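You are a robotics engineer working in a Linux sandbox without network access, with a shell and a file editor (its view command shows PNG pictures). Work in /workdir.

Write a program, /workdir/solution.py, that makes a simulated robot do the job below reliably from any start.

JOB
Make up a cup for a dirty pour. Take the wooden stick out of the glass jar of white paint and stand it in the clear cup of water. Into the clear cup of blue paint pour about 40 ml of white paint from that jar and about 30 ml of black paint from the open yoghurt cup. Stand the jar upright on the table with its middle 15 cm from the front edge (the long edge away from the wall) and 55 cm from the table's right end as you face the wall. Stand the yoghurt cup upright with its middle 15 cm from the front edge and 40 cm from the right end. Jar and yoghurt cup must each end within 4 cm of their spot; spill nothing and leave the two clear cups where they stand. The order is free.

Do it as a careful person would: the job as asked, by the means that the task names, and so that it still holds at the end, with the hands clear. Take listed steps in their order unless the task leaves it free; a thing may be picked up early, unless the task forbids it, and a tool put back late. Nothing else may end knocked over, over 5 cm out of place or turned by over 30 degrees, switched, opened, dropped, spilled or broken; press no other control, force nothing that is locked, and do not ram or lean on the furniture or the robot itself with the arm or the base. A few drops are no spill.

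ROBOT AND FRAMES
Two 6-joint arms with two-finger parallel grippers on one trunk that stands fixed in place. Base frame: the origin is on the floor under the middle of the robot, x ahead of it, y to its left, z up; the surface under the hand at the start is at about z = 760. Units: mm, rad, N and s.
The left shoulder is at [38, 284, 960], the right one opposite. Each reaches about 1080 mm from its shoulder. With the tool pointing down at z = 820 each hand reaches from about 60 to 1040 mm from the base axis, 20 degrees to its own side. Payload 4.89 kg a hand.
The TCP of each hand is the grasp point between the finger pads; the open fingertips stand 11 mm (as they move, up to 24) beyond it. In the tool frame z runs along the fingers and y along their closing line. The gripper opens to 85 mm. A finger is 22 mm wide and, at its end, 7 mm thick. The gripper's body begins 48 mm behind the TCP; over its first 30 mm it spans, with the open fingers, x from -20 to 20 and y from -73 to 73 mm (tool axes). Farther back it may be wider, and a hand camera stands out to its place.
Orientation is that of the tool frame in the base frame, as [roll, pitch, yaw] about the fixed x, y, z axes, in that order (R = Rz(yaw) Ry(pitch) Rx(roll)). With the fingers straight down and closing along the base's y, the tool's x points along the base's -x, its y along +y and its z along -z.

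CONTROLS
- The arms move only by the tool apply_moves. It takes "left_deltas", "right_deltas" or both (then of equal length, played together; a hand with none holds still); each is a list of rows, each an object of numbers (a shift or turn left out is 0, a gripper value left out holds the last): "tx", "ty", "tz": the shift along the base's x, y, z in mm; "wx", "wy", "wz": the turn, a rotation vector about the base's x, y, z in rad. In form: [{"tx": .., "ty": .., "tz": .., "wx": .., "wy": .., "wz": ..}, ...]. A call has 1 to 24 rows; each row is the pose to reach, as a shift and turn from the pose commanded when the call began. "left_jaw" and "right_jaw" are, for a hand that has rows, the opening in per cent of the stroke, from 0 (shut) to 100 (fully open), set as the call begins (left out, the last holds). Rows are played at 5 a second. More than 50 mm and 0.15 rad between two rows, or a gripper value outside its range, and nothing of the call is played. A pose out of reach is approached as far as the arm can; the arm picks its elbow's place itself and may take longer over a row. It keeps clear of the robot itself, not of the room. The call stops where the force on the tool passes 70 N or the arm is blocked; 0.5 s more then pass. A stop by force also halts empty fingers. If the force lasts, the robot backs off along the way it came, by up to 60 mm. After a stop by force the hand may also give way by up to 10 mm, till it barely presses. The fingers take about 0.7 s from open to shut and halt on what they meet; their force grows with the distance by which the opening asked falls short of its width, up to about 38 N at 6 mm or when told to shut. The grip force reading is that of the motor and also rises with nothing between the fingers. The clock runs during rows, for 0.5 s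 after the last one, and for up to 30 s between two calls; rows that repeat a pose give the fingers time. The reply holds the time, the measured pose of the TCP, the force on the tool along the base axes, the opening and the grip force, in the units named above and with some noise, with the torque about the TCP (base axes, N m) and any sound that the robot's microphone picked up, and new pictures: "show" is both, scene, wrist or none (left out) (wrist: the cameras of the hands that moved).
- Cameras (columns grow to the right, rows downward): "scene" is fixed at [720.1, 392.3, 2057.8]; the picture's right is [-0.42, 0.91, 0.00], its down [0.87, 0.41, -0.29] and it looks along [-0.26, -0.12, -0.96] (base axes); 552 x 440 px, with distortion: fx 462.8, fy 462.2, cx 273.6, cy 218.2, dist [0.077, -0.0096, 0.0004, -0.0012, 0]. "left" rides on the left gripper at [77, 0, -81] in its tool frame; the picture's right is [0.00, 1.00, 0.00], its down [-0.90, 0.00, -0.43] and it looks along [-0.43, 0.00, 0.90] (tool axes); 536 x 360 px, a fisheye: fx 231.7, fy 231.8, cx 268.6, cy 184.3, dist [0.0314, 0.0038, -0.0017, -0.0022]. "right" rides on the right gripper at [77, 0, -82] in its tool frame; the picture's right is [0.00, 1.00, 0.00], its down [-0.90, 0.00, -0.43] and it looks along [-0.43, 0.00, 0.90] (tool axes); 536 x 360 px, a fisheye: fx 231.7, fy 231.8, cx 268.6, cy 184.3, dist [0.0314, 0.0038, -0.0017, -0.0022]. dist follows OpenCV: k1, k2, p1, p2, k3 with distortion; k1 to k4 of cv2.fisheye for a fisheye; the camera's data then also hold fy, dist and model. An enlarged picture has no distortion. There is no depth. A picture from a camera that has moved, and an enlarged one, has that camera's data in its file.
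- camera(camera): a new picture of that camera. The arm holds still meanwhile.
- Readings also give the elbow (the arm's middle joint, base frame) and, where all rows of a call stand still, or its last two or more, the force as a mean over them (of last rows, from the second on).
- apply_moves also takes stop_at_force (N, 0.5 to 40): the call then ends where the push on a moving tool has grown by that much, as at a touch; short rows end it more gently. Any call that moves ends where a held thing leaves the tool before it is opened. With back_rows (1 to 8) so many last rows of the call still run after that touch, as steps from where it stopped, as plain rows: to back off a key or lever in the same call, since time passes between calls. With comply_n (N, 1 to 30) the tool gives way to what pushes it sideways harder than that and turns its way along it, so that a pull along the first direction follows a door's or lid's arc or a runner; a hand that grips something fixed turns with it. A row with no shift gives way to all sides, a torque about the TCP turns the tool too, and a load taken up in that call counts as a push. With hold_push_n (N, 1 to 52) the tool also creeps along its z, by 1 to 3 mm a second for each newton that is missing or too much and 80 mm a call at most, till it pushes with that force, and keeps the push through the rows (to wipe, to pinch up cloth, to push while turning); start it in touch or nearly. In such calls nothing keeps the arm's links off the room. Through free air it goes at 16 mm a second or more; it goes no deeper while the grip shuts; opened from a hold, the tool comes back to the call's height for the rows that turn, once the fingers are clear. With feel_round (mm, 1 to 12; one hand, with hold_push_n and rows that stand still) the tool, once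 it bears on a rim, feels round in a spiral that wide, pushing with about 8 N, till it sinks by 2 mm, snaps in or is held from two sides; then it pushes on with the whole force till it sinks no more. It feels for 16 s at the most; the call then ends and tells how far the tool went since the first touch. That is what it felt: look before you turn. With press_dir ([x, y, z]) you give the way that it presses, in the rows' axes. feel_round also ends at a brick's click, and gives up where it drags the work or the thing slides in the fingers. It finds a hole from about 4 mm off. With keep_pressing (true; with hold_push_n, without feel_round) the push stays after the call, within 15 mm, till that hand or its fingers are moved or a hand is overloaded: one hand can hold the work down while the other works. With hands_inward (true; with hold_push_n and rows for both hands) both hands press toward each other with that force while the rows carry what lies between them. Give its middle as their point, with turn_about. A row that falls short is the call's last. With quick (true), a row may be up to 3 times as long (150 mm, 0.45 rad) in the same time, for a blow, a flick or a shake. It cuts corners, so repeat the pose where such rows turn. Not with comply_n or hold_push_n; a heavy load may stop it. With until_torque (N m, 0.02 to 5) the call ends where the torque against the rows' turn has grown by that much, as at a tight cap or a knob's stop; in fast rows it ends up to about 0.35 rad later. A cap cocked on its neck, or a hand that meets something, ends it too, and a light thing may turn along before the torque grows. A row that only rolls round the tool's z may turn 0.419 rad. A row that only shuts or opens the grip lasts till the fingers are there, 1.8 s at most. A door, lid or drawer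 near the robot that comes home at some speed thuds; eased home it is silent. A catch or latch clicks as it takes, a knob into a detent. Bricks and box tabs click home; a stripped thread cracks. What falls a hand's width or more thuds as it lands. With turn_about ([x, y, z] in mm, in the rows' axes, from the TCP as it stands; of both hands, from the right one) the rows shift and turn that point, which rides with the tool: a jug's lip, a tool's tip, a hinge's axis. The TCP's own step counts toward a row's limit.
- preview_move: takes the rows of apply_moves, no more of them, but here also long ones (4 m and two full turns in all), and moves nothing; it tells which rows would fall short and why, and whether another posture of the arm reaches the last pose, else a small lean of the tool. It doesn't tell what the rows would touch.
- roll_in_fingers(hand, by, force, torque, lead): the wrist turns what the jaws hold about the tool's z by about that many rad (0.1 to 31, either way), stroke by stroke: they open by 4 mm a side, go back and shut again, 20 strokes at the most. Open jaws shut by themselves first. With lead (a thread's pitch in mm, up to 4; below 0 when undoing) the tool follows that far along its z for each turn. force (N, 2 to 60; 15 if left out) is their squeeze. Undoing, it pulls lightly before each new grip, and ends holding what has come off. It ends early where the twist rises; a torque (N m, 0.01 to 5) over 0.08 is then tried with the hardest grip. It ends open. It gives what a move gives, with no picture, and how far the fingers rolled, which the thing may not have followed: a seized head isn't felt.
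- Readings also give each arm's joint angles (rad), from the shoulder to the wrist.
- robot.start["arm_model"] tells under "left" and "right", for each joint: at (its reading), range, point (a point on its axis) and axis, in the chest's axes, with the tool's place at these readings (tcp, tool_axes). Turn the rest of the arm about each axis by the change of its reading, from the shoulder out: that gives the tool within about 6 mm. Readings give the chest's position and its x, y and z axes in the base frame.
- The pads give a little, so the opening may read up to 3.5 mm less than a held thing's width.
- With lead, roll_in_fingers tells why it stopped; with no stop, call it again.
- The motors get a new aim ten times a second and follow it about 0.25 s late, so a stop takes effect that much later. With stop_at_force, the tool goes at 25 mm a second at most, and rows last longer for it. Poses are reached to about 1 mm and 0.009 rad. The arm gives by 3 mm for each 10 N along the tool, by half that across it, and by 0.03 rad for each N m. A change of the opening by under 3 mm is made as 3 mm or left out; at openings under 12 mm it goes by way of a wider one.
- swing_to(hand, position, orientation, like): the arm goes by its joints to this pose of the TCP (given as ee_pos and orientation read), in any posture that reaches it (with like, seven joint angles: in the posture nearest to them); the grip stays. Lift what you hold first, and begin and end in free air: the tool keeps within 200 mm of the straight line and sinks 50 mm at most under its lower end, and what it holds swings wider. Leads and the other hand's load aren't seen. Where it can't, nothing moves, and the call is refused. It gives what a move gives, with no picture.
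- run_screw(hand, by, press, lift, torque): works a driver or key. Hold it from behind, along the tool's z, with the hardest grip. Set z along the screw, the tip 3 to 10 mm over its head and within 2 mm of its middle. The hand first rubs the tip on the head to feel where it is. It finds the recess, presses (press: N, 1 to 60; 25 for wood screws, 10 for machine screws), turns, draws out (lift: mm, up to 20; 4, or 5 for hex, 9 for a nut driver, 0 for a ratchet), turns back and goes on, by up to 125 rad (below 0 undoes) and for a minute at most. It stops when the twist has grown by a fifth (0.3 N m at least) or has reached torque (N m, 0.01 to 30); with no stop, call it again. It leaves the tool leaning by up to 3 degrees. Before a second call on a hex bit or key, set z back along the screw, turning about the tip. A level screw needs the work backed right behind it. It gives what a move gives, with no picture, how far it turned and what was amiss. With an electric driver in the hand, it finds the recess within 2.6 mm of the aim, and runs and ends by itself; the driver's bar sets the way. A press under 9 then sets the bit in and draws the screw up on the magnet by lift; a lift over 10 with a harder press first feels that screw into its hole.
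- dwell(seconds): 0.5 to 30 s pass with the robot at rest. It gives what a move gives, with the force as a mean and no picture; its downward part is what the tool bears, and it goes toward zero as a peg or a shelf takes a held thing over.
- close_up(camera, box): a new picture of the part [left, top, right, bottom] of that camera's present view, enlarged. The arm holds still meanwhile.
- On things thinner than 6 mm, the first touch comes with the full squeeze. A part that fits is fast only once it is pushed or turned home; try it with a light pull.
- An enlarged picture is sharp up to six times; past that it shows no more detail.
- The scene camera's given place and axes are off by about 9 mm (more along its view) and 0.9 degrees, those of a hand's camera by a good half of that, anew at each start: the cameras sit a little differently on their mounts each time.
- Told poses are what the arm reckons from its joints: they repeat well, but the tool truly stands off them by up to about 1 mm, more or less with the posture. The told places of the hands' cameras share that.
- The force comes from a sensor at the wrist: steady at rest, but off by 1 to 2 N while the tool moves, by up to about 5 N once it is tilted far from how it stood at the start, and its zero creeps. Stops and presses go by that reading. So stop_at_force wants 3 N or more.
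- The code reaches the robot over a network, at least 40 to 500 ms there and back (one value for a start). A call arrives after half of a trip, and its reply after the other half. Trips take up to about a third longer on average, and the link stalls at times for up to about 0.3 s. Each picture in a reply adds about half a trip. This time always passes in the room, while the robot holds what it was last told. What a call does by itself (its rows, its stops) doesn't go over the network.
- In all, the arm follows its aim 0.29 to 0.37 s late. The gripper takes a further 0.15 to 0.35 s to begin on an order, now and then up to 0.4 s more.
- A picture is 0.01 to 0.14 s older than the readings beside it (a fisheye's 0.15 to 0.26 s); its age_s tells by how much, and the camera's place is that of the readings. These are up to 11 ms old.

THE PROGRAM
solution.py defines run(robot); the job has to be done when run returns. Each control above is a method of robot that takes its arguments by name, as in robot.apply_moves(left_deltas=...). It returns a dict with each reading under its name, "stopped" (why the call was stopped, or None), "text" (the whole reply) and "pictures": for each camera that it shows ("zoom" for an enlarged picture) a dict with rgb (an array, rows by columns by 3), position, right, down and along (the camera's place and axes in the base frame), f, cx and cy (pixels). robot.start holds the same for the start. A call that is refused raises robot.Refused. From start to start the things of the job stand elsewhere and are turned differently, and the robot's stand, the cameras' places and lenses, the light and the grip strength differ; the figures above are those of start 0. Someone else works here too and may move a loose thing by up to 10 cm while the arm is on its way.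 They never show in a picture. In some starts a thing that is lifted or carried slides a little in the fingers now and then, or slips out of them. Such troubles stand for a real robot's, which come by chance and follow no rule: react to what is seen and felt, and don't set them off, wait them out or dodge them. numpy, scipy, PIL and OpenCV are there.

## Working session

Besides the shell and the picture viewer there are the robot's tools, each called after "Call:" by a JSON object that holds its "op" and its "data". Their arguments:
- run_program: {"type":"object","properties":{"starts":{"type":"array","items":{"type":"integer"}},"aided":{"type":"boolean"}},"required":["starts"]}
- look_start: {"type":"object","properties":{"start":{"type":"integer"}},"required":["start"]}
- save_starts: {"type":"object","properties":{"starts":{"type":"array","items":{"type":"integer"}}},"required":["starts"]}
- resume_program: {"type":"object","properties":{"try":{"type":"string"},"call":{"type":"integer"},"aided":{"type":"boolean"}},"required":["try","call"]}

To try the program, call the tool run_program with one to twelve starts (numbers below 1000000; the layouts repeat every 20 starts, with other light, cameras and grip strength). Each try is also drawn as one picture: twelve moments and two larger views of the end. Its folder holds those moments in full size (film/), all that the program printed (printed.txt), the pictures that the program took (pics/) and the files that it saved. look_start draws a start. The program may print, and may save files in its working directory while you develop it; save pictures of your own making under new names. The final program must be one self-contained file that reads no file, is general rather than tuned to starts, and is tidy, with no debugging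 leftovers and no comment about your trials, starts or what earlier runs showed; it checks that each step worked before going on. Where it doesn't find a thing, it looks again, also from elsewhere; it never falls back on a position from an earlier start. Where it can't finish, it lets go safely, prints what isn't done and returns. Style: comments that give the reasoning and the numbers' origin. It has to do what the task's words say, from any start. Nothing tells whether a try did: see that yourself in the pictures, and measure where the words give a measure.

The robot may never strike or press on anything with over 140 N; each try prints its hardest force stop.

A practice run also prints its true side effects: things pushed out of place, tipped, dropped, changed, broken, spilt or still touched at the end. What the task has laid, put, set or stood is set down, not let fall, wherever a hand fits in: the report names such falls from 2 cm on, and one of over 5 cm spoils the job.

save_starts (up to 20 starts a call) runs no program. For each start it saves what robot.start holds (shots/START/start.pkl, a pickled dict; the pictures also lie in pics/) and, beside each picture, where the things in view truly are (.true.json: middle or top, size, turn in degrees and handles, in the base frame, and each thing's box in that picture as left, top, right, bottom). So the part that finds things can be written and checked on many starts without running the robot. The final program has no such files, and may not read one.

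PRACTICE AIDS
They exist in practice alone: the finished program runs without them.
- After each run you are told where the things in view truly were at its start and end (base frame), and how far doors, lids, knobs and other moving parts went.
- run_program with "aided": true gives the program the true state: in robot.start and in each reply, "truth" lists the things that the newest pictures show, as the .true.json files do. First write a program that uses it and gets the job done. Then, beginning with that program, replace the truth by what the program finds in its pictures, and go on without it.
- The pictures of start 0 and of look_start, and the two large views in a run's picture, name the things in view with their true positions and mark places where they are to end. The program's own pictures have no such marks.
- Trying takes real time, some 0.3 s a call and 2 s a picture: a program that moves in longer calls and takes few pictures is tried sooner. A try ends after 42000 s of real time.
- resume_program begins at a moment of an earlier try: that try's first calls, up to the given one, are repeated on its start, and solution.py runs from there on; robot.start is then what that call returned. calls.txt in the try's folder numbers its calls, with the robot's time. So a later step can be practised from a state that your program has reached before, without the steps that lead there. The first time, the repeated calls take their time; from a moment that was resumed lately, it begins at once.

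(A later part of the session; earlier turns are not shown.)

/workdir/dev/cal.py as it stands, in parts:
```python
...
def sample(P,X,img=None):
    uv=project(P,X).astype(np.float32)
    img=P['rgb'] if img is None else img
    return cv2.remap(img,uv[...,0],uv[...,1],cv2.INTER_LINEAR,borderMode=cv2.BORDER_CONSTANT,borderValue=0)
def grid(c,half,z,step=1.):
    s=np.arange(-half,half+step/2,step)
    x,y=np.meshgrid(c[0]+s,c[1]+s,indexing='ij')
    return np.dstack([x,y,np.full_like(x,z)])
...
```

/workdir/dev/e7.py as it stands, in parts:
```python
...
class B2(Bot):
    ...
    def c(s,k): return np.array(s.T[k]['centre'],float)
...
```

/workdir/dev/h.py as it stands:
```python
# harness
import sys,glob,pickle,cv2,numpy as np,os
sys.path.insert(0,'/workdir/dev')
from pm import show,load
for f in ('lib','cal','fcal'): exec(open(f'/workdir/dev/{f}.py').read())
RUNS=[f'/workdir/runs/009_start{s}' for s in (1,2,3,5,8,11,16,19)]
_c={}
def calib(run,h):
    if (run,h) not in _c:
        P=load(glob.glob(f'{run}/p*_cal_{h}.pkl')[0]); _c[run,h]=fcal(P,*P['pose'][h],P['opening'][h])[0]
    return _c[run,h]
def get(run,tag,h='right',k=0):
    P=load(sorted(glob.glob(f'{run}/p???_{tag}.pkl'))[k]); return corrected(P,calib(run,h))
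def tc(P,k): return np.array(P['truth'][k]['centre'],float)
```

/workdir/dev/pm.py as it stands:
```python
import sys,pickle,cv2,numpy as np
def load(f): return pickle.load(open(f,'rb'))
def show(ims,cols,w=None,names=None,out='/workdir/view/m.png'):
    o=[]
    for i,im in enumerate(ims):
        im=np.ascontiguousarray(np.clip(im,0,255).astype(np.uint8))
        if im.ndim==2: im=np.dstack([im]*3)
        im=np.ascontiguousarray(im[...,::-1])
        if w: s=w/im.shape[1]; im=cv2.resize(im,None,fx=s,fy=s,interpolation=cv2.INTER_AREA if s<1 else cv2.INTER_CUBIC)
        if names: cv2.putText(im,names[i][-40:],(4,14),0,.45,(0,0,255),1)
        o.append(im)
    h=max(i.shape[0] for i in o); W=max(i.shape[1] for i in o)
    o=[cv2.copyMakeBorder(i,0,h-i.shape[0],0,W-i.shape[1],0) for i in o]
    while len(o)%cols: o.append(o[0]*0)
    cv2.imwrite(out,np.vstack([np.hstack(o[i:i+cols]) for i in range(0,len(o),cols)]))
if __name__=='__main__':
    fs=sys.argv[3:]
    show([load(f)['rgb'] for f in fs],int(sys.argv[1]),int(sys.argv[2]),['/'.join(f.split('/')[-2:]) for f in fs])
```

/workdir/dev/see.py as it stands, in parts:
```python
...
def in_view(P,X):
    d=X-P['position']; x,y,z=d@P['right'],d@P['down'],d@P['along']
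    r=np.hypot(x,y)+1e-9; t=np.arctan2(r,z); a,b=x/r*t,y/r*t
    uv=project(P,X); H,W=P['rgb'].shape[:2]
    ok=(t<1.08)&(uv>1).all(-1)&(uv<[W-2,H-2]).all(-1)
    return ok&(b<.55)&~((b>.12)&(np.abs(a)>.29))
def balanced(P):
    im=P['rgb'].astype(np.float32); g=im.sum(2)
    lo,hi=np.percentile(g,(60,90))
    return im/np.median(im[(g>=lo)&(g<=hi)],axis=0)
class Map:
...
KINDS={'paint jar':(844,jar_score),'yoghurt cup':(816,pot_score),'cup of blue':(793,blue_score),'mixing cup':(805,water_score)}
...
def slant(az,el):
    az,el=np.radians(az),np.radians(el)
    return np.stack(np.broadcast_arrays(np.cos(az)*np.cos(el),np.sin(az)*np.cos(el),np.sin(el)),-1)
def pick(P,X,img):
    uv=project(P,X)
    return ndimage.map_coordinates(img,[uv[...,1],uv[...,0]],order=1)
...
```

```bash
cd /workdir; grep -l preview dev/*.py; grep -ih -m6 "preview\|fall short\|falls short" runs/*/printed.txt runs/*/calls.txt | cut -c1-600 | head -20; cat dev/kin.py; python3 - <<'E'
import json,glob
for s in range(20):
    T={}
    for f in glob.glob(f'/workdir/shots/{s}/**/*.true.json',recursive=True):
        t=json.load(open(f)); t=t['things'] if isinstance(t,dict) and 'things' in t else t
        for x in t: T[x['name']]=x
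    fr=T['table front strip']['top']; c=[fr[0]-135,fr[1]-850]
    print(s,c,*[(k[:5],[int(T[k]['centre'][0]-c[0]),int(T[k]['centre'][1]-c[1])],T[k]['yaw']) for k in ('cup of blue','mixing cup','paint jar','yoghurt cup') if k in T])
print([(k,v.get('centre',v.get('top')),v['size']) for k,v in T.items()])
E
```

```text
import numpy as np, pickle
from scipy.spatial.transform import Rotation as Rot
D=pickle.load(open('/workdir/shots/0/start.pkl','rb'))
AM=D['arm_model']; CH=np.array([0,0,960.])
def fk(hand,q):
    m=AM[hand]; R=np.eye(3); t=np.zeros(3); pts=[]; axes=[]
    for i in range(7):
        a=np.array(m['axis'][i],float); p=np.array(m['point'][i],float)
        pts.append(R@p+t+CH); axes.append(R@a)
        if np.linalg.norm(a)<.5: continue
        Ri=Rot.from_rotvec(a/np.linalg.norm(a)*(q[i]-m['at'][i])).as_matrix()
        t=R@(p-Ri@p)+t; R=R@Ri
    return R@np.array(m['tcp'])+t+CH, R@np.array(m['tool_axes']).T, np.array(pts), np.array(axes)
def ik(hand,p,R,q0):
    q=np.array(q0,float)
    for it in range(100):
        pp,RR,pts,ax=fk(hand,q)
        e=np.r_[p-pp,300*Rot.from_matrix(R@RR.T).as_rotvec()]
        if np.linalg.norm(e)<.1: return q,True
        J=np.array([np.r_[np.cross(ax[i],pp-pts[i]),300*ax[i]] for i in range(7)]).T
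        dq=J.T@np.linalg.solve(J@J.T+100*np.eye(6),e)
        q+=dq*min(1,.3/np.abs(dq).max())
    return q,False
def inrange(hand,q):
    r=np.array(AM[hand]['range']); return bool(np.all((q>=r[:,0]-1e-6)&(q<=r[:,1]+1e-6)))
def tool(head,pitch,cam_up=True):
    h,p=np.radians(head),np.radians(pitch)
    z=np.array([np.cos(h)*np.cos(p),np.sin(h)*np.cos(p),-np.sin(p)])
    x=np.array([np.cos(h)*np.sin(p),np.sin(h)*np.sin(p),np.cos(p)])*(1 if cam_up else -1)
    return np.column_stack([x,np.cross(z,x),z])
if __name__=='__main__':
    np.set_printoptions(precision=2,suppress=True,linewidth=160)
    for name,P in [('yog far',(972,102,795)),('yog far2',(972,2,795)),('yog near',(872,52,795)),('jar',(843,139,800)),('goal',(430,0,800)),('goal2',(430,-150,800))]:
      for pitch in (25,45):
        for head in (0,20,40,60,80,100):
            R=tool(head,pitch); out=[]
            for seed in ([.4,.8,0,1,2.,1.,2.],[.4,.8,0,1,2.,1.,-2.],[.4,.8,0,1.2,-.2,-1.5,0]):
                q,ok=ik('right',np.array(P,float),R,seed)
                if ok and inrange('right',q): out.append(f'{q} w1z={fk("right",q)[2][4][2]:.0f}')
            print(name,pitch,head,*out)
0 [280.0, -550.0] ('cup o', [239, 254], 169.0) ('mixin', [214, 749], 76.0) ('paint', [463, 639], -90.0) ('yoghu', [592, 602], -90.0)
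1 [330.0, -500.0] ('cup o', [260, 240], 68.0) ('mixin', [182, 719], 51.0) ('paint', [463, 639], -90.0) ('yoghu', [592, 602], -90.0)
2 [330.0, -550.0] ('cup o', [272, 224], 51.0) ('mixin', [212, 743], 113.0) ('paint', [463, 640], -90.0) ('yoghu', [592, 602], -90.0)
3 [330.0, -500.0] ('cup o', [248, 365], -165.0) ('mixin', [223, 726], 71.0) ('paint', [463, 639], -90.0) ('yoghu', [592, 602], -90.0)
4 [330.0, -550.0] ('cup o', [285, 346], -62.0) ('mixin', [194, 710], 172.0) ('paint', [463, 639], -90.0) ('yoghu', [570, 615], 3.0)
5 [330.0, -500.0] ('cup o', [311, 366], -18.0) ('mixin', [203, 748], -43.0) ('paint', [463, 639], -90.0) ('yoghu', [592, 602], -90.0)
6 [330.0, -550.0] ('cup o', [332, 353], -39.0) ('mixin', [222, 726], -154.0) ('paint', [463, 639], -90.0) ('yoghu', [592, 602], -90.0)
7 [280.0, -550.0] ('cup o', [340, 351], 1.0) ('mixin', [200, 730], -90.0) ('paint', [463, 640], -90.0) ('yoghu', [592, 602], -90.0)
8 [280.0, -500.0] ('cup o', [276, 424], 115.0) ('mixin', [191, 727], 31.0) ('paint', [463, 639], -90.0) ('yoghu', [592, 602], -90.0)
9 [330.0, -550.0] ('cup o', [269, 429], 100.0) ('mixin', [216, 724], 15.0) ('paint', [463, 639], -90.0) ('yoghu', [592, 602], -90.0)
10 [330.0, -550.0] ('cup o', [340, 378], -118.0) ('mixin', [226, 712], 92.0) ('paint', [463, 639], -90.0) ('yoghu', [592, 602], -90.0)
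11 [380.0, -600.0] ('cup o', [310, 360], -6.0) ('mixin', [220, 711], -11.0) ('paint', [463, 639], -90.0) ('yoghu', [592, 602], -90.0)
12 [330.0, -550.0] ('cup o', [253, 327], -89.0) ('mixin', [188, 730], 55.0) ('paint', [463, 639], -90.0) ('yoghu', [592, 602], -90.0)
13 [280.0, -550.0] ('cup o', [340, 278], -138.0) ('mixin', [190, 735], -6.0) ('paint', [463, 639], -90.0) ('yoghu', [592, 602], -90.0)
14 [330.0, -550.0] ('cup o', [279, 330], -71.0) ('mixin', [186, 735], 21.0) ('paint', [463, 639], -90.0) ('yoghu', [592, 602], -90.0)
15 [280.0, -550.0] ('cup o', [266, 270], 143.0) ('mixin', [216, 724], -59.0) ('paint', [463, 639], -90.0) ('yoghu', [592, 602], -90.0)
16 [380.0, -500.0] ('cup o', [332, 308], 90.0) ('mixin', [208, 745], -161.0) ('paint', [463, 639], -90.0) ('yoghu', [592, 602], -90.0)
17 [380.0, -500.0] ('cup o', [280, 343], 72.0) ('mixin', [181, 720], 90.0) ('paint', [463, 639], -90.0) ('yoghu', [592, 602], -90.0)
18 [380.0, -550.0] ('cup o', [275, 335], 80.0) ('mixin', [222, 723], -98.0) ('paint', [463, 639], -90.0) ('yoghu', [592, 602], -90.0)
19 [330.0, -500.0] ('cup o', [292, 406], -56.0) ('mixin', [217, 728], 101.0) ('paint', [463, 640], -90.0) ('yoghu', [592, 602], -90.0)
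[('stir stick', [791.0, 131.0, 824.0], [140.0, 8.0, 2.0]), ('mixing cup', [547.0, 228.0, 801.0], [75.0, 73.0, 81.0]), ('paint jar', [793.0, 140.0, 802.0], [65.0, 64.0, 84.0]), ('cup of blue', [622.0, -94.0, 801.0], [75.0, 73.0, 81.0]), ('table front strip', [465.0, 350.0, 760.0], [1100.0, 240.0]), ('yoghurt cup', [922.0, 102.0, 788.0], [76.0, 78.0, 56.0]), ('small riser cup', [729.0, 453.0, 780.0], [42.0, 40.0, 35.0]), ('flower painting', [831.0, 377.0, 805.0], [205.0, 256.0, 16.0])]
```

```bash
cd /workdir/dev; cat > t7.py <<'E'
from h import *
exec(open('see.py').read())
def in_view(P,X): return np.ones(X.shape[:-1],bool)
ims=[]
for k,n,H in (('paint jar','j',84),('yoghurt cup','y',56)):
  z,fn=KINDS[k]
  for run in RUNS:
    G=get(run,n+'at'); pg,Rg=G['pose']['right']; c=tc(G,k); out=[]
    for tag in ('at','grip','over','tilt','goal'):
        P=get(run,n+tag); p,R=P['pose']['right']
        ct=pg+Rg@R.T@(tc(P,k)-p)
        Q=dict(G,rgb=P['rgb']); best=(-1,)
        for dz in np.arange(-16,7,1.):
            m=Map(Q,c,12,z+dz,.7); S=fn(m)
            if S.max()>best[0]: best=(S.max(),np.r_[m.xy[np.unravel_index(S.argmax(),S.shape)]-c[:2],dz])
        out.append('%.2f %s %s'%(best[0],best[1].round(0),(ct-c).round(0)))
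        if tag=='tilt': ims.append(sample(Q,grid(c,45,z,.4)))
    print(run[-7:],' | '.join(out))
show(ims,8)
E
python3 t7.py
```

```text
_start1 0.61 [1. 1. 1.] [0. 0. 0.] | 0.82 [ 2.  1. -2.] [1. 0. 0.] | 0.61 [ 3.  1. -2.] [1. 1. 1.] | 0.25 [-2.  1.  6.] [1. 1. 1.] | 0.11 [ 2.  1. -1.] [0. 0. 1.]
_start2 0.79 [-1.  1. -2.] [0. 0. 0.] | 0.81 [-1.  1. -3.] [-1. -0.  0.] | 0.65 [ 0.  1. -3.] [-1. -0.  1.] | 0.36 [-1.  1. -1.] [-1.  0.  1.] | 0.23 [ 0.  1. -3.] [-2. -0.  0.]
_start3 0.63 [ 1.  3. -2.] [0. 0. 0.] | 0.76 [ 1.  3. -1.] [0. 0. 1.] | 0.34 [ 1.  3. -2.] [0. 1. 1.] | 0.15 [-2.  2.  5.] [1. 1. 1.] | 0.08 [ 1.  3. -1.] [0. 1. 1.]
_start5 0.53 [ 1.  1. -1.] [0. 0. 0.] | 0.71 [ 2.  1. -3.] [0. 0. 0.] | 0.38 [ 2.  2. -1.] [-0.  1.  1.] | 0.05 [-2.  2.  5.] [-0.  0.  1.] | -0.03 [3. 4. 2.] [0. 0. 1.]
_start8 0.66 [ 1.  1. -1.] [0. 0. 0.] | 0.67 [ 1.  1. -2.] [-1. -1. -1.] | 0.10 [-6. -6. -5.] [-1. -0. -0.] | 0.12 [-2.  1.  6.] [-0. -1. -1.] | -0.00 [-1.  1.  5.] [-1. -0. -0.]
start11 0.58 [1. 1. 0.] [0. 0. 0.] | 0.65 [ 1.  1. -1.] [0. 0. 0.] | 0.46 [ 1.  2. -2.] [-1.  0.  0.] | 0.18 [-1.  1. -1.] [-0.  0. -1.] | 0.11 [ 1.  2. -2.] [ 0.  0. -1.]
start16 0.72 [ 0.  2. -1.] [0. 0. 0.] | 0.68 [ 1.  2. -3.] [-0.  0.  0.] | 0.44 [ 1.  1. -1.] [-1.  0.  1.] | 0.23 [  0.   5. -12.] [-0.  0.  1.] | 0.12 [ 1.  2. -1.] [1. 1. 1.]
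start19 0.63 [ 1.  1. -4.] [0. 0. 0.] | 0.78 [ 1.  1. -4.] [ 1.  1. -0.] | 0.44 [ 1.  2. -3.] [ 0.  1. -1.] | 0.15 [-1.  1.  4.] [ 1.  1. -1.] | 0.07 [-1.  2.  6.] [ 1.  1. -0.]
_start1 1.00 [-1. -1. -9.] [0. 0. 0.] | 1.00 [ 1. -2. -9.] [ 0. -1. -1.] | 1.00 [ 1. -2. -9.] [ 1. -1. -1.] | 0.97 [ 2. -2. -7.] [ 1. -1. -0.] | 0.96 [ 2. -2. -7.] [ 1. -1. -1.]
_start2 1.00 [ -1.   0. -10.] [0. 0. 0.] | 0.98 [ 1. -1. -8.] [ 1. -1. -1.] | 0.99 [  0.  -1. -11.] [ 1. -0. -1.] | 0.94 [ 1. -1. -8.] [ 1. -1. -1.] | 0.89 [ 1.  1. -1.] [ 0. -0. -1.]
_start3 1.00 [-2.  1. -8.] [0. 0. 0.] | 1.00 [-1. -1. -6.] [-0. -1.  0.] | 1.00 [-1. -1. -8.] [ 0. -1.  1.] | 0.98 [-1. -1. -8.] [-1. -1.  0.] | 0.88 [-1.  1.  1.] [-1. -1. -0.]
_start5 1.00 [-1.  0. -8.] [0. 0. 0.] | 1.00 [ 1. -1. -7.] [ 1. -1. -1.] | 0.99 [ 1. -1. -7.] [ 0. -1. -1.] | 0.99 [  1.  -1. -10.] [ 1. -1. -1.] | 0.88 [1. 0. 0.] [ 1. -1. -1.]
_start8 1.00 [-1.  1. -8.] [0. 0. 0.] | 0.99 [ 1. -1. -7.] [ 1. -2. -0.] | 0.99 [ 1. -1. -7.] [ 0. -1. -0.] | 0.97 [ 1. -1. -7.] [ 1. -1. -0.] | 0.92 [ 1.  0. -8.] [ 0. -1. -0.]
start11 1.00 [-2.  1. -7.] [0. 0. 0.] | 0.99 [ 0. -1. -7.] [ 0. -1. -0.] | 0.97 [ -1.  -1. -13.] [ 1. -0. -4.] | 0.95 [ -1.  -1. -12.] [ 0. -1. -5.] | 0.86 [-1.  1. -3.] [ 0. -1. -4.]
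start16 1.00 [-1.  0. -7.] [0. 0. 0.] | 0.99 [  0.  -1. -10.] [ 1. -1. -1.] | 0.98 [  0.  -1. -10.] [ 0. -0. -1.] | 0.93 [ 0. -1. -7.] [ 1. -1. -1.] | 0.88 [ 0.  1. -2.] [ 0. -1. -1.]
start19 1.00 [-2.  1. -9.] [0. 0. 0.] | 1.00 [ 1. -1. -9.] [ 1. -1. -1.] | 0.97 [  1.  -1. -15.] [ 2. -1. -8.] | 0.97 [  0.  -1. -16.] [ 2. -1. -8.] | 0.86 [ 1.  1. -9.] [ 2. -1. -8.]
```

View /workdir/view/m.png

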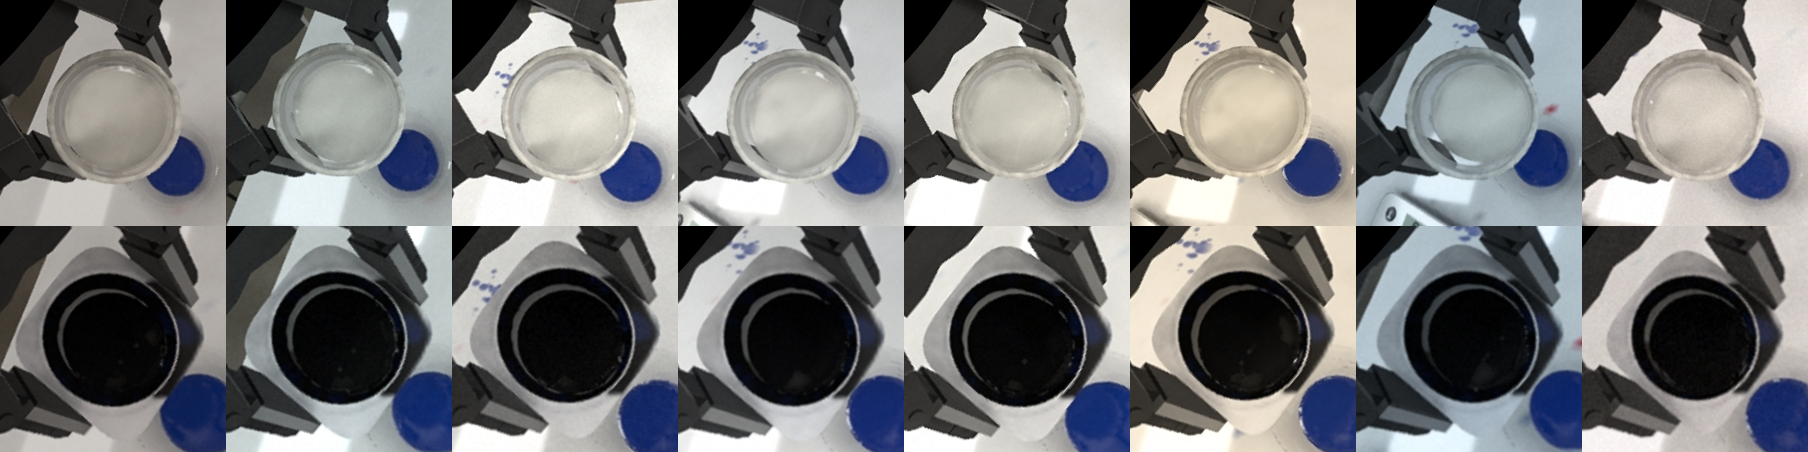

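```bash
cd /workdir/dev; cat >> see.py <<'E'
def climb(score,seeds,spread):
    rng=np.random.default_rng(0); h=seeds
    for shrink in (1,1,.7,.5,.35,.25,.15):
        h=h[np.argsort(-score(h))[:50]]
        h=np.r_[h,np.repeat(h,30,0)+rng.normal(size=(1500,h.shape[1]))*shrink*np.array(spread)]
    s=score(h)
    return h[np.argsort(-s)[:25]].mean(0),s.max()
def lattice(*axes):
    return np.stack(np.meshgrid(*axes,indexing='ij'),-1).reshape(-1,len(axes)).astype(float)
def fit_mouth(P,centre,R,radius):
    g=np.log(cv2.GaussianBlur(balanced(P),(0,0),1.).mean(2)+.1)
    out=slant(np.arange(0,360,10),0)@R.T
    def score(h):
        X=(centre+h@R.T)[:,None]
        e=np.abs(pick(P,X+(radius+.7)*out,g)-pick(P,X+(radius-.7)*out,g))
        return np.sqrt(np.minimum(e,.8)).mean(1)
    return climb(score,lattice(np.arange(-12,13),np.arange(-12,13),np.arange(-20,7,2)),[.6,.6,1.5])
E
cat > t7.py <<'E'
from h import *
exec(open('see.py').read())
import time
for k,n,H,r in (('paint jar','j',84,27),('yoghurt cup','y',56,27.5)):
  z,fn=KINDS[k]
  for run in RUNS:
    G=get(run,n+'at'); pg,Rg=G['pose']['right']; c=tc(G,k); out=[]
    for tag in ('at','grip','over','tilt','goal'):
        P=get(run,n+tag); p,R=P['pose']['right']; t=time.time()
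        ct=pg+Rg@R.T@(tc(P,k)-p)
        h,s=fit_mouth(P,p+R@Rg.T@(np.r_[c[:2],z]-pg),R@Rg.T,r)
        out.append('%.2f %s %s'%(s,h.round(0),(ct-c).round(0)))
    print(run[-7:],' | '.join(out),round(time.time()-t,1))
E
python3 t7.py
```

```text
_start1 0.55 [0. 0. 0.] [0. 0. 0.] | 0.65 [1. 0. 0.] [1. 0. 0.] | 0.53 [ 2.  1. -0.] [1. 1. 1.] | 0.61 [ 1.  0. -0.] [1. 1. 1.] | 0.50 [ 1. -1. -3.] [0. 0. 1.] 0.2
_start2 0.57 [ 0.  0. -2.] [0. 0. 0.] | 0.65 [-1.  0. -0.] [-1. -0.  0.] | 0.54 [-1.  0. -1.] [-1. -0.  1.] | 0.59 [-1. -0. -0.] [-1.  0.  1.] | 0.51 [-1. -0. -2.] [-2. -0.  0.] 0.2
_start3 0.59 [ 0.  2. -1.] [0. 0. 0.] | 0.66 [-0.  1.  1.] [0. 0. 1.] | 0.49 [-0.  1. -1.] [0. 1. 1.] | 0.56 [0. 1. 1.] [1. 1. 1.] | 0.48 [-0.  0. -2.] [0. 1. 1.] 0.2
_start5 0.56 [ 1.  1. -1.] [0. 0. 0.] | 0.65 [1. 1. 0.] [0. 0. 0.] | 0.49 [1. 1. 0.] [-0.  1.  1.] | 0.55 [1. 1. 1.] [-0.  0.  1.] | 0.48 [ 1. -0. -2.] [0. 0. 1.] 0.1
_start8 0.58 [ 1.  2. -1.] [0. 0. 0.] | 0.65 [-0.  1. -0.] [-1. -1. -1.] | 0.51 [-1. -0. -3.] [-1. -0. -0.] | 0.59 [-0.  0. -1.] [-0. -1. -1.] | 0.50 [-1. -0. -4.] [-1. -0. -0.] 0.1
start11 0.56 [ 0.  2. -1.] [0. 0. 0.] | 0.66 [-1.  1. -1.] [0. 0. 0.] | 0.54 [-1.  1. -1.] [-1.  0.  0.] | 0.57 [-1.  1. -2.] [-0.  0. -1.] | 0.48 [-1. -0. -4.] [ 0.  0. -1.] 0.1
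start16 0.55 [ 0.  1. -1.] [0. 0. 0.] | 0.63 [ 0.  2. -1.] [-0.  0.  0.] | 0.57 [ 0.  1. -1.] [-1.  0.  1.] | 0.60 [-0.  1. -1.] [-0.  0.  1.] | 0.48 [ 0. -0. -4.] [1. 1. 1.] 0.1
start19 0.56 [ 0.  1. -1.] [0. 0. 0.] | 0.65 [ 1.  1. -2.] [ 1.  1. -0.] | 0.49 [ 1.  1. -2.] [ 0.  1. -1.] | 0.56 [ 1.  1. -2.] [ 1.  1. -1.] | 0.48 [ 1.  0. -5.] [ 1.  1. -0.] 0.1
_start1 0.89 [-1. -1. -2.] [0. 0. 0.] | 0.89 [ 1. -1. -6.] [ 0. -1. -1.] | 0.89 [ 1. -1. -6.] [ 1. -1. -1.] | 0.89 [ 1. -2. -6.] [ 1. -1. -0.] | 0.89 [ 1. -1. -6.] [ 1. -1. -1.] 0.1
_start2 0.89 [-1. -0. -3.] [0. 0. 0.] | 0.89 [-0. -1. -7.] [ 1. -1. -1.] | 0.89 [ 0. -1. -6.] [ 1. -0. -1.] | 0.89 [-0. -1. -7.] [ 1. -1. -1.] | 0.89 [ 0. -0. -6.] [ 0. -0. -1.] 0.1
_start3 0.89 [-2. -0. -1.] [0. 0. 0.] | 0.89 [-1. -1. -5.] [-0. -1.  0.] | 0.89 [-1. -0. -5.] [ 0. -1.  1.] | 0.89 [-2. -1. -4.] [-1. -1.  0.] | 0.89 [-1. -0. -4.] [-1. -1. -0.] 0.1
_start5 0.89 [-1.  0. -4.] [0. 0. 0.] | 0.89 [ 1. -0. -6.] [ 1. -1. -1.] | 0.89 [ 1. -0. -6.] [ 0. -1. -1.] | 0.89 [ 0. -1. -6.] [ 1. -1. -1.] | 0.89 [ 1. -1. -6.] [ 1. -1. -1.] 0.2
_start8 0.89 [-1.  1. -2.] [0. 0. 0.] | 0.89 [ 1. -0. -5.] [ 1. -2. -0.] | 0.89 [ 0. -0. -5.] [ 0. -1. -0.] | 0.89 [ 0. -1. -4.] [ 1. -1. -0.] | 0.89 [ 1. -0. -4.] [ 0. -1. -0.] 0.2
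start11 0.89 [-2.  0. -3.] [0. 0. 0.] | 0.89 [-1. -0. -5.] [ 0. -1. -0.] | 0.89 [-1. -0. -9.] [ 1. -0. -4.] | 0.89 [-2. -0. -9.] [ 0. -1. -5.] | 0.89 [-1. -0. -8.] [ 0. -1. -4.] 0.2
start16 0.89 [-1.  1. -4.] [0. 0. 0.] | 0.89 [-0. -0. -7.] [ 1. -1. -1.] | 0.89 [-0.  0. -7.] [ 0. -0. -1.] | 0.89 [-1. -0. -6.] [ 1. -1. -1.] | 0.89 [-0. -0. -7.] [ 0. -1. -1.] 0.1
start19 0.89 [-2.  1. -4.] [0. 0. 0.] | 0.89 [ 0. -0. -7.] [ 1. -1. -1.] | 0.89 [  0.  -0. -15.] [ 2. -1. -8.] | 0.89 [ -0.  -0. -14.] [ 2. -1. -8.] | 0.89 [  0.  -0. -14.] [ 2. -1. -8.] 0.2
```

```bash
cd /workdir/dev; cat > a_head.py <<'E'
"""Make up a cup for a dirty pour.

The right hand does the work: it stands the stick in the water, then takes the jar and the yoghurt
cup in turn, pours from each and stands it on its spot. The left hand only lends its camera: it
watches the level in the blue cup from the side, and the rise of that level gives the millilitres.

Lengths are in mm and angles in degrees. A heading counts from the base's x toward its y, a pitch
from level downward. The sizes of the things were measured in enlarged pictures.
"""
from collections import namedtuple

import cv2
import numpy as np
from scipy import ndimage
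from scipy.optimize import least_squares
from scipy.spatial.transform import Rotation

UP = np.array([0.0, 0.0, 1.0])
TABLE = 760.0
STROKE = 85.0
CAMERA_AT = np.array([77.0, 0.0, -81.5])  # a hand's camera in the tool frame
CAMERA_LEAN = 25.6                        # it looks this much past the fingers' direction
STICK_LENGTH = 140.0
CUP_HEIGHT, CUP_RIM = 81.0, 37.5          # both clear cups; outer radius at the rim
CUP_FOOT, CUP_FLARE = 24.3, 0.133         # their inner radius at the table, and its gain per mm
OVERHEAD = 130.0                          # clears all that stands about; the stick is tallest, 124


class Trouble(Exception):
    """A step could not be done."""


class Slipped(Trouble):
    """What the hand held has left it."""


# ------------------------------------------------------------------------------------ geometry

def direction(heading, rise=0.0):
    """Unit vectors from headings and elevations (scalars or arrays)."""
    h, e = np.radians(heading), np.radians(rise)
    parts = np.broadcast_arrays(np.cos(h) * np.cos(e), np.sin(h) * np.cos(e), np.sin(e))
    return np.stack(parts, -1)


def above(place, height):
    """The point that lies this high over a place on the table."""
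    return np.array([place[0], place[1], TABLE + height])


def frame(x, z):
    return np.column_stack([x, np.cross(z, x), z])


def tool(heading, pitch):
    """Fingers along heading and pitch, closing level; the camera is on top for a pitch under 90."""
    return frame(direction(heading, 90 - pitch), direction(heading, -pitch))


def camera_pose(target, distance, heading, pitch):
    """The tool pose that has the camera look at target from this distance."""
    axes = tool(heading, pitch)
    along = direction(heading, -pitch - CAMERA_LEAN)
    return target - distance * along - axes @ CAMERA_AT, axes


def apart(a, b):
    return float(np.linalg.norm(np.subtract(a[:2], b[:2])))


def lattice(*ranges):
    """All combinations of the ranges' values, one to a row."""
    return np.stack(np.meshgrid(*ranges, indexing="ij"), -1).reshape(-1, len(ranges)).astype(float)


def climb(score, guesses, spread):
    """Maximise score by scattering, ever more narrowly, round the best guesses."""
    rng = np.random.default_rng(0)
    for shrink in (1, 1, 0.7, 0.5, 0.35, 0.25, 0.15):
        best = guesses[np.argsort(-score(guesses))[:50]]
        scatter = rng.normal(size=(1500, len(spread))) * shrink * np.array(spread)
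        guesses = np.vstack([best, np.repeat(best, 30, axis=0) + scatter])
    scores = score(guesses)
    return guesses[np.argsort(-scores)[:25]].mean(0), scores.max()


# ------------------------------------------------------------------------------------ pictures

class View:
    """A picture and its camera, corrected by the mount's error (3 shifts, 3 turns; camera axes)."""

    def __init__(self, picture, mount_error):
        self.picture = picture
        told = np.column_stack([picture["right"], picture["down"], picture["along"]])
        self.position = picture["position"] + told @ mount_error[:3]
        self.axes = told @ Rotation.from_rotvec(mount_error[3:]).as_matrix()

    def colours(self):
        """The picture scaled so that the white table, most of its brighter part, is (1, 1, 1)."""
        rgb = self.picture["rgb"].astype(np.float32)
        brightness = rgb.sum(2)
        low, high = np.percentile(brightness, (60, 90))
        return rgb / np.median(rgb[(brightness >= low) & (brightness <= high)], axis=0)

    def bearings(self, points):
        """The angle (rad) of points from the optical axis, and their direction in the picture."""
        local = (points - self.position) @ self.axes
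        off = np.linalg.norm(local[..., :2], axis=-1, keepdims=True) + 1e-9
        return np.arctan2(off, local[..., 2:]), local[..., :2] / off

    def pixels(self, points):
        p = self.picture
        angle, way = self.bearings(points)
        if p.get("model") == "fisheye":
            radius = angle * np.polyval([*p["dist"][::-1], 1], angle ** 2)
        else:
            radius = np.tan(angle)
        return way * radius * [p["f"], p.get("fy", p["f"])] + [p["cx"], p["cy"]]

    def sample(self, image, points):
        """The values of a one-channel image where these points of the room appear."""
        uv = self.pixels(points)
        return ndimage.map_coordinates(image, [uv[..., 1], uv[..., 0]], order=1)

    def sees(self, points):
        """Which points lie in the picture, within the lens's circle and clear of the open hand."""
        angle, way = self.bearings(points)
        right, down = np.moveaxis(angle * way, -1, 0)
        uv = self.pixels(points)
        inside = ((uv > 1) & (uv < np.array(self.picture["rgb"].shape[1::-1]) - 2)).all(-1)
        hand = (down > 0.55) | ((down > 0.12) & (np.abs(right) > 0.29))
        return inside & (angle[..., 0] < 1.08) & ~hand


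def mount_error(picture, position, axes, opening):
    """How the camera sits off its told place, from the outline of the open fingers.

    The black fingers are rigid with the camera, so their edges against the table are a target of
    known shape. This takes the error on the table from some 7 mm down to 1 or 2.
    """
    tip, half_width, thickness, gap = 10.6, 10.6, 7.0, opening / 2
    edges = ([((half_width - 1.2, gap + y, tip), (0, 1, 0)) for y in np.linspace(2, 5, 4)]
             + [((x, gap, tip), (1, 0, 0)) for x in np.linspace(-6, 7, 8)]
             + [((-half_width, gap, tip - z), (0, 0, 1)) for z in np.linspace(6, 32, 12)]
             + [((half_width, gap + thickness, tip - z), (0, 0, 1)) for z in (4, 5.5, 7)])
    edges = np.array([(point, along, (0, gap + 3, -5)) for point, along in edges])
    edges = np.vstack([edges, edges * [1, -1, 1]]) @ axes.T
    points, along, cores = position + edges[:, 0], edges[:, 1], position + edges[:, 2]
    grey = picture["rgb"].astype(np.float32).mean(2)

    def brightness(uv):
        return ndimage.map_coordinates(grey, [uv[..., 1], uv[..., 0]], order=1)

    def outline(error):
        view = View(picture, error)
        uv = view.pixels(points)
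        normal = (view.pixels(points + along) - uv)[:, ::-1] * [1, -1]
        normal /= np.linalg.norm(normal, axis=1, keepdims=True)
        outward = np.sign(((uv - view.pixels(cores)) * normal).sum(1, keepdims=True))
        return uv, normal * outward

    # First slide the whole outline over the picture, at several distances of the camera.
    shifts = lattice(range(-20, 21), range(-20, 21))[:, None]
    matches = []
    for depth in range(-9, 10, 2):
        uv, normal = outline(np.array([0, 0, depth, 0, 0, 0]))
        outer, inner = brightness(uv + shifts + 1.5 * normal), brightness(uv + shifts - 1.5 * normal)
        contrast = np.clip((outer - inner) / (outer + inner + 20), -0.3, 0.3).mean(1)
        matches.append((contrast.max(), uv + shifts[contrast.argmax()], normal))
    _, uv, normal = max(matches, key=lambda match: match[0])

    # Then find each edge to a fraction of a pixel and fit, held by the mount's stated scatter.
    error, scatter = np.zeros(6), np.array([3, 3, 3, 0.005, 0.005, 0.005])
    across = np.arange(-3, 3.01, 0.25)
    for _ in range(3):
        profile = brightness(uv[:, None] + across[:, None] * normal[:, None])
        rise = profile[:, 4:] - profile[:, :-4]
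        rise = np.clip(rise - 0.4 * rise.max(1, keepdims=True), 0, None)
        seen = uv + normal * ((rise @ across[2:-2]) / (rise.sum(1) + 1e-6))[:, None]
        clear = profile[:, -4] - profile[:, 3] > 40

        def misfit(trial):
            gaps = ((View(picture, trial).pixels(points) - seen) * normal).sum(1)
            return np.r_[gaps[clear], trial / scatter]

        error = least_squares(misfit, error, loss="soft_l1", f_scale=0.5, x_scale=scatter).x
        uv, normal = outline(error)
    return error, clear.mean()


def table_corner(view):
    """The table's front right corner and the heading toward the wall, or None.

    Both edges are straight steps from the floor to the white top, strongest in the blue channel.
    """
    shade = np.log(view.colours()[..., 2] + 0.05)
    foot = above(view.position, 0)

    def edge(headings, offsets, stretch):
        heading, offset, run = np.meshgrid(headings, offsets, stretch, indexing="ij")
        inward = direction(heading)
        line = foot + offset[..., None] * inward + run[..., None] * direction(heading + 90)
        seen = view.sees(line - 5 * inward) & view.sees(line + 5 * inward)
        top, floor = view.sample(shade, line + 5 * inward), view.sample(shade, line - 5 * inward)
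        step = np.clip((top - floor) / 0.5, -1, 1) * (top > -0.5) * seen
        score = step.sum(2) / np.maximum(seen.sum(2), len(stretch) / 2)
        score = ndimage.uniform_filter1d(score, 5, axis=1)
        i, j = np.unravel_index(score.argmax(), score.shape)
        return headings[i], offsets[j], score[i, j]

    turn, front, sure = edge(np.arange(-20, 20.1, 0.5), np.arange(-300, 200, 2.0),
                             np.arange(-100, 400, 10.0))
    _, end, sure_too = edge([turn + 90], np.arange(-500, 100, 2.0), -front - np.arange(10, 250, 10.0))
    print('corner', sure, sure_too)  #DBG
    if min(sure, sure_too) < 0.4:
        return None
    return foot + front * direction(turn) + end * direction(turn + 90), turn


class Plan:
    """A picture laid out on a level plane, where a round thing of that height is a true circle."""

    def __init__(self, view, middle, reach, step):
        self.step, self.border = step, int(40 / step)  # the border holds the widest ring
        self.size = 2 * int(reach / step) + 1
        span = step * (np.arange(self.size + 2 * self.border) - self.size // 2 - self.border)
        points = middle + lattice(span, span, [0]).reshape(len(span), len(span), 3)
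        uv = view.pixels(points).astype(np.float32)
        rgb = cv2.remap(view.colours(), uv[..., 0], uv[..., 1], cv2.INTER_LINEAR)
        rgb[~view.sees(points)] = np.nan
        self.red, self.green, self.blue = np.moveaxis(rgb, -1, 0)
        self.shade = np.log(rgb.mean(2) + 0.05)
        self.places = points[self.border:-self.border, self.border:-self.border]

    def ring(self, image, radius, count=32):
        """For every place, the image's values at count points of a circle round it."""
        shifts = self.border + direction(np.arange(count) * 360 / count) * radius / self.step
        flags = cv2.INTER_LINEAR | cv2.WARP_INVERSE_MAP
        return np.array([cv2.warpAffine(image, np.float32([[1, 0, y], [0, 1, x]]),
                                        (self.size, self.size), flags=flags) for x, y, _ in shifts])


def agreement(evidence):
    """The mean round a ring, each point counting 1 at most and a hidden one nothing."""
    return np.nan_to_num(np.clip(evidence, -1, 1)).mean(0)


def jar_score(plan):
    """The rim, 24 to 27 in radius, is some 5 % brighter than both its sides, with white within."""
    rim, inner, outer = (plan.ring(plan.shade, radius) for radius in (25.5, 22.5, 28.5))
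    white = np.log(np.minimum(plan.red, plan.blue) + 0.05)
    filled = np.clip(1 + agreement(plan.ring(white, 12, 8) / 0.3 + 1), 0, 1)
    return agreement((rim - np.maximum(inner, outer)) / 0.05) * filled


def yoghurt_score(plan):
    """A black opening, 26.5 in radius, in a flange that is six times as bright."""
    step = plan.ring(plan.shade, 29) - plan.ring(plan.shade, 24.5)
    return agreement(step / 1.8) * np.clip(agreement(-plan.ring(plan.shade, 15, 8)), 0, 1)


def blue_score(plan):
    """A disc of strong blue, 28 to 31 in radius by its level; its middle may be white by then."""
    blueness = (plan.blue - plan.red) / (plan.blue + plan.red + 0.1)
    return agreement((plan.ring(blueness, 26) - plan.ring(blueness, 33.5)) / 0.5)


def water_score(plan):
    """A disc, 30 in radius, that is a fifth darker than the table and faintly blue-green."""
    tint = ((plan.green + plan.blue) / 2 - plan.red) / (plan.green + plan.red + 0.1)
    tint = np.clip(tint, 0, None) * (tint < 0.1) * (plan.green > 0.35)
    tinted = (plan.ring(tint, 28) - plan.ring(tint, 32.5)) / 0.04
    darker = (plan.ring(plan.shade, 32.5) - plan.ring(plan.shade, 28)) / 0.2
    filled = np.clip(agreement(plan.ring(tint, 15, 8) / 0.02), 0, 1)
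    return agreement(np.minimum(tinted, darker)) * filled


class Thing:
    """A round thing on the table. It is known by a circle at some height, which score rates."""

    def __init__(self, name, score, circle_height, least_score, radius, height):
        self.name, self.score, self.circle_height = name, score, circle_height
        self.least_score, self.radius, self.height = least_score, radius, height
        self.place = None

    def locate(self, views, near, reach):
        """The likeliest place within reach of near and its mean score over the views."""
        for half, step in ((reach, 1.5), (4, 0.4)):
            plans = [Plan(view, above(near, self.circle_height), half, step) for view in views]
            score = np.mean([self.score(plan) for plan in plans], axis=0)
            near = plans[0].places[np.unravel_index(score.argmax(), score.shape)]
        weight = np.clip(score - 0.9 * score.max(), 1e-9, None)
        return np.tensordot(weight, plans[0].places, 2)[:2] / weight.sum(), score.max()


def edge_strength(view):
    """A rating of how sharply the picture changes across given points, either way."""
    shade = np.log(cv2.GaussianBlur(view.colours(), (0, 0), 1.0).mean(2) + 0.1)

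    def rate(points, across):
        change = view.sample(shade, points + 0.7 * across) - view.sample(shade, points - 0.7 * across)
        return np.sqrt(np.minimum(np.abs(change), 0.8))

    return rate


def flange_heading(view, middle):
    """The heading, 0 to 90, that a flat of the yoghurt cup's square flange (65 across) faces."""
    rate = edge_strength(view)
    side, run = lattice(range(0, 360, 90), np.linspace(-16, 16, 9)).T

    def score(guess):
        out = direction(guess[:, :1] + side)
        flats = middle + 32.5 * out + run[:, None] * np.cross(UP, out)
        return rate(flats + guess[:, None, 1:] @ np.eye(2, 3), out).mean(1)

    best, _ = climb(score, lattice(range(0, 90, 2), range(-3, 4), range(-3, 4)), (1, 0.4, 0.4))
    return best[0] % 90


def fit_mouth(view, middle, axes, radius):
    """How far a mouth between the fingers is off middle, along the vessel's axes, and the score."""
    rate = edge_strength(view)
    out = direction(np.arange(0, 360, 10)) @ axes.T

    def score(shift):
        return rate((middle + shift @ axes.T)[:, None] + radius * out, out).mean(1)

    return climb(score, lattice(range(-12, 13), range(-12, 13), range(-20, 7, 2)), (0.6, 0.6, 1.5))


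def fit_stick(views, rim_middle, rim_radius):
    """The top end and the upward direction of a stick that leans in a vessel, or None.

    Its bare end is a brown bar, 8 wide, that stands some 47 out. Two views give its depth; a true
    match scores about 1, the tray's brown blotches or a red string 0.6 at most.
    """
    def woodiness(view):
        red, green, blue = np.moveaxis(cv2.GaussianBlur(view.colours(), (0, 0), 1.0) + 0.03, -1, 0)
        warm, not_red = np.log(red / blue) / 0.2, (0.75 - np.log(red / green)) / 0.2
        return np.clip([warm, not_red, (0.95 - blue) / 0.25], 0, 1).prod(0)

    maps = [woodiness(view) for view in views]

    def ends(guess):
        """A guess is where the stick passes the rim (x, y), its heading, rise and free length."""
        along = direction(guess[..., 2], guess[..., 3])
        return rim_middle + guess[..., :2] @ np.eye(2, 3) + guess[..., 4:] * along, along

    def score(guess):
        top, along = ends(guess)
        spine = top[:, None] - np.arange(2, 40, 5)[:, None] * along[:, None]
        total = 0
        for view, wood in zip(views, maps):
            side = np.cross(along, top - view.position)[:, None]
            side /= np.linalg.norm(side, axis=-1, keepdims=True)
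            bands = [view.sample(wood, spine + k * side) for k in (-6, -2.5, 0, 2.5, 6)]
            bar = np.minimum(bands[1], bands[3]) + bands[2] - bands[0] - bands[4]
            end = view.sample(wood, top - 1.5 * along) - view.sample(wood, top + 1.5 * along)
            total = total + bar.mean(1) / 2 + 0.3 * end
        return total / len(views)

    rest, skew, rise, length = lattice(range(0, 360, 5), range(-20, 21, 10), range(48, 80, 5),
                                       range(36, 62, 5)).T
    guesses = np.column_stack([(rim_radius - 2) * direction(rest)[:, :2], rest + skew, rise, length])
    best, sure = climb(score, guesses, (1.5, 1.5, 4, 3, 3))
    print('stick', best.round(1), round(sure, 2))  #DBG
    return ends(best) if sure > 0.65 else None


def cup_volume(level):
    """Millilitres in a clear cup, a cut cone, that is filled to this height over the table."""
    return np.pi * ((CUP_FOOT + CUP_FLARE * level) ** 3 - CUP_FOOT ** 3) / (3000 * CUP_FLARE)


def paint_level(view, place, lowest, highest):
    """The level in the blue cup, seen from the side, or None.

    Where the paint meets the cup's far wall, the red channel steps up to the table's white. The
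    median over a quarter of the round is deaf to the falling stream and to patches on the paint.
    """
    sight = place - view.position[:2]
    way = direction(np.degrees(np.arctan2(sight[1], sight[0])) + np.linspace(-45, 45, 31))
    levels = np.arange(lowest - 1, highest + 1, 0.1)
    wall = (above(place, 0) + way[:, None] * (CUP_FOOT + CUP_FLARE * levels)[:, None]
            + levels[:, None] * UP)
    red = view.sample(np.log(view.colours()[..., 0] + 0.05), wall)
    kernel = np.r_[-np.ones(10), 0, np.ones(10)] / 10
    step = ndimage.correlate1d(red, kernel, axis=1)[:, 10:-10]
    common = np.median(step, axis=0)
    if common.max() < 0.3:
        return None
    near = np.abs(np.arange(len(common)) - common.argmax()) <= 20
    return float(np.median(levels[10:-10][near][step[:, near].argmax(1)]))
E
cat > t8.py <<'E'
import glob,pickle,time,numpy as np
exec(open('a_head.py').read())
np.set_printoptions(precision=2,suppress=True,linewidth=160)
RUNS=[f'/workdir/runs/009_start{s}' for s in (1,2,3,5,8,11,16,19)]
def L(run,tag): return pickle.load(open(sorted(glob.glob(f'{run}/p???_{tag}.pkl'))[0],'rb'))
TH={'paint jar':Thing('j',jar_score,84,.25,33,84),'yoghurt cup':Thing('y',yoghurt_score,56,.55,39,56),'cup of blue':Thing('b',blue_score,33,.4,37,81),'mixing cup':Thing('w',water_score,45,.3,37,81)}
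for run in RUNS:
    P=L(run,'cal_right'); e,q=mount_error(P,*P['pose']['right'],P['opening']['right'])
    PL=L(run,'cal_left'); el,ql=mount_error(PL,*PL['pose']['left'],PL['opening']['left'])
    V=lambda t:View(L(run,t),e); c=lambda k,t='sv0':np.array(L(run,t)['truth'][k]['centre'][:2])
    print(run[-7:],e[:3],q,ql,table_corner(View(P,e)))
    o=[]
    for k,tags in (('paint jar',('st0','st1')),('yoghurt cup',('ypre',)),('cup of blue',('sv0',)),('mixing cup',('sw0','sw1'))):
        xy,s=TH[k].locate([V(t) for t in tags],c(k)+[20,30],130); o.append(f'{xy-c(k)} {s:.2f}')
    print('  ',*o)
    print('  ',[round(flange_heading(V(t),above(TH['yoghurt cup'].locate([V(t)],c('yoghurt cup',t),10)[0],56)),1) for t in ('ypre','st1','sv2','yset')],L(run,'yset')['truth']['yoghurt cup']['yaw'])
    fit_stick([V('st0'),V('st1')],above(c('paint jar'),84),24)
    print('   level',[paint_level(View(L(run,t),el),c('cup of blue'),12,70) for t in ('jo0','yo0')])
E
python3 t8.py
```

```text
corner 0.8952005615234375 0.9882668903895786
_start1 [-1.35  3.88 -0.65] 0.9259259259259259 1.0 (array([ 326.27, -498.06,  760.  ]), np.float64(0.0))
   [0.77 0.45] 0.84 [-0.45 -2.04] 1.00 [ 1.99 -1.06] 0.79 [ 2.54 -0.47] 0.71
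   [np.float64(53.4), np.float64(49.8), np.float64(53.2), np.float64(71.7)] -71.0
stick [ -2.7 -21.  262.2  59.1  47.5] 1.02
   level [34.29999999999992, 34.29999999999992]
corner 0.8838011322021485 0.9850144795009068
_start2 [-4.08  1.16 -3.05] 1.0 1.0 (array([ 327.64, -551.78,  760.  ]), np.float64(0.0))
   [-0.79  0.23] 0.84 [-1.92 -0.89] 1.00 [-0.71 -0.01] 0.79 [-0.18  0.17] 0.72
   [np.float64(53.2), np.float64(51.8), np.float64(38.7), np.float64(70.4)] -71.0
stick [ -4.3 -21.6 261.9  59.5  46.5] 0.99
   level [34.29999999999992, 33.999999999999915]
corner 0.8741779327392578 0.9788027354649135
_start3 [ 2.28 -0.03 -0.58] 0.9074074074074074 1.0 (array([ 327.87, -501.32,  760.  ]), np.float64(0.0))
   [-0.65  2.16] 0.70 [-1.61 -0.16] 0.99 [0.19 0.56] 0.45 [0.43 1.54] 0.69
   [np.float64(53.4), np.float64(51.4), np.float64(53.8), np.float64(71.8)] -71.0
stick [ -4.  -19.4 260.9  58.7  47.1] 0.99
   level [35.19999999999992, 34.29999999999992]
corner 0.8708795013427736 0.9511402947562082
_start5 [-2.98  1.34  5.15] 0.8703703703703703 1.0 (array([ 325.99, -502.5 ,  760.  ]), np.float64(0.0))
   [0.1  2.35] 0.79 [-0.65  0.23] 1.00 [0.69 0.78] 0.41 [0.97 1.83] 0.68
   [np.float64(53.3), np.float64(48.7), np.float64(45.1), np.float64(70.4)] -72.0
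stick [ -3.5 -18.  262.7  57.6  47.7] 0.96
   level [32.799999999999926, 31.599999999999927]
corner 0.8169053039550782 0.9969260567112972
_start8 [ 4.87  2.51 -4.33] 0.8333333333333334 1.0 (array([ 277.25, -501.22,  760.  ]), np.float64(0.0))
   [-0.05  2.06] 0.65 [-1.02  0.13] 1.00 [0.44 0.65] 0.33 [0.91 2.02] 0.71
   [np.float64(53.3), np.float64(41.5), np.float64(39.9), np.float64(71.3)] -71.0
stick [ -3.  -18.4 260.6  57.9  47.9] 1.0
   level [35.39999999999991, 35.29999999999991]
corner 0.9518858489990235 0.7298673152923584
start11 [ 0.12 -1.73  2.19] 1.0 1.0 (array([ 380.1 , -601.67,  760.  ]), np.float64(0.0))
   [-1.41  1.08] 0.89 [-2.88 -0.64] 1.00 [-3.07 -1.14] 0.48 [-0.8   1.13] 0.67
   [np.float64(53.3), np.float64(51.0), np.float64(50.3), np.float64(70.1)] -72.0
stick [ -5.  -20.5 262.5  58.9  46.6] 1.02
   level [33.49999999999992, 33.59999999999992]
corner 0.9251959991455079 0.7476422945658366
start16 [-6.47  0.56  5.78] 0.9444444444444444 1.0 (array([ 375.55, -501.21,  760.  ]), np.float64(-0.5))
   [-0.64  2.06] 0.85 [-1.47  0.2 ] 1.00 [-1.61  0.82] 0.45 [0.09 1.78] 0.76
   [np.float64(53.6), np.float64(48.7), np.float64(51.1), np.float64(70.6)] -71.0
stick [ -4.2 -19.2 262.3  58.5  46. ] 0.95
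   level [33.69999999999992, 33.49999999999992]
corner 0.8731945343017579 0.9982686451503209
start19 [ 2.82  2.33 -3.02] 0.9444444444444444 1.0 (array([ 325.55, -504.16,  760.  ]), np.float64(-0.5))
   [-1.4   1.05] 0.70 [-2.84  0.97] 0.99 [-1.2   0.73] 0.34 [-0.56  2.75] 0.58
   [np.float64(52.4), np.float64(51.4), np.float64(53.9), np.float64(70.0)] -72.0
stick [ -5.1 -19.8 263.3  57.8  46.3] 0.95
   level [34.69999999999992, 33.79999999999992]
```

```bash
cd /workdir/dev; cat > t9.py <<'E'
exec(open('t8.py').read().split('for run in RUNS')[0])
from pm import show
ims=[]
for run in RUNS[::2]+RUNS[-1:]:
    P=L(run,'cal_right'); e,q=mount_error(P,*P['pose']['right'],P['opening']['right'])
    V=lambda t:View(L(run,t),e); c=lambda k,t='sv0':np.array(L(run,t)['truth'][k]['centre'][:2])
    for t in ('ypre','st1','sv2','yset','yat'):
        v=V(t); m=above(TH['yoghurt cup'].locate([V('ypre' if t=='yat' else t)],c('yoghurt cup',t),10)[0],56)
        s=np.arange(-50,50,.3); X=m+lattice(s,s,[0]).reshape(len(s),len(s),3)
        col=v.colours(); ims.append(np.dstack([v.sample(col[...,k],X) for k in range(3)])*200)
show(ims,5)
E
python3 t9.py
```

```text
(no output)
```

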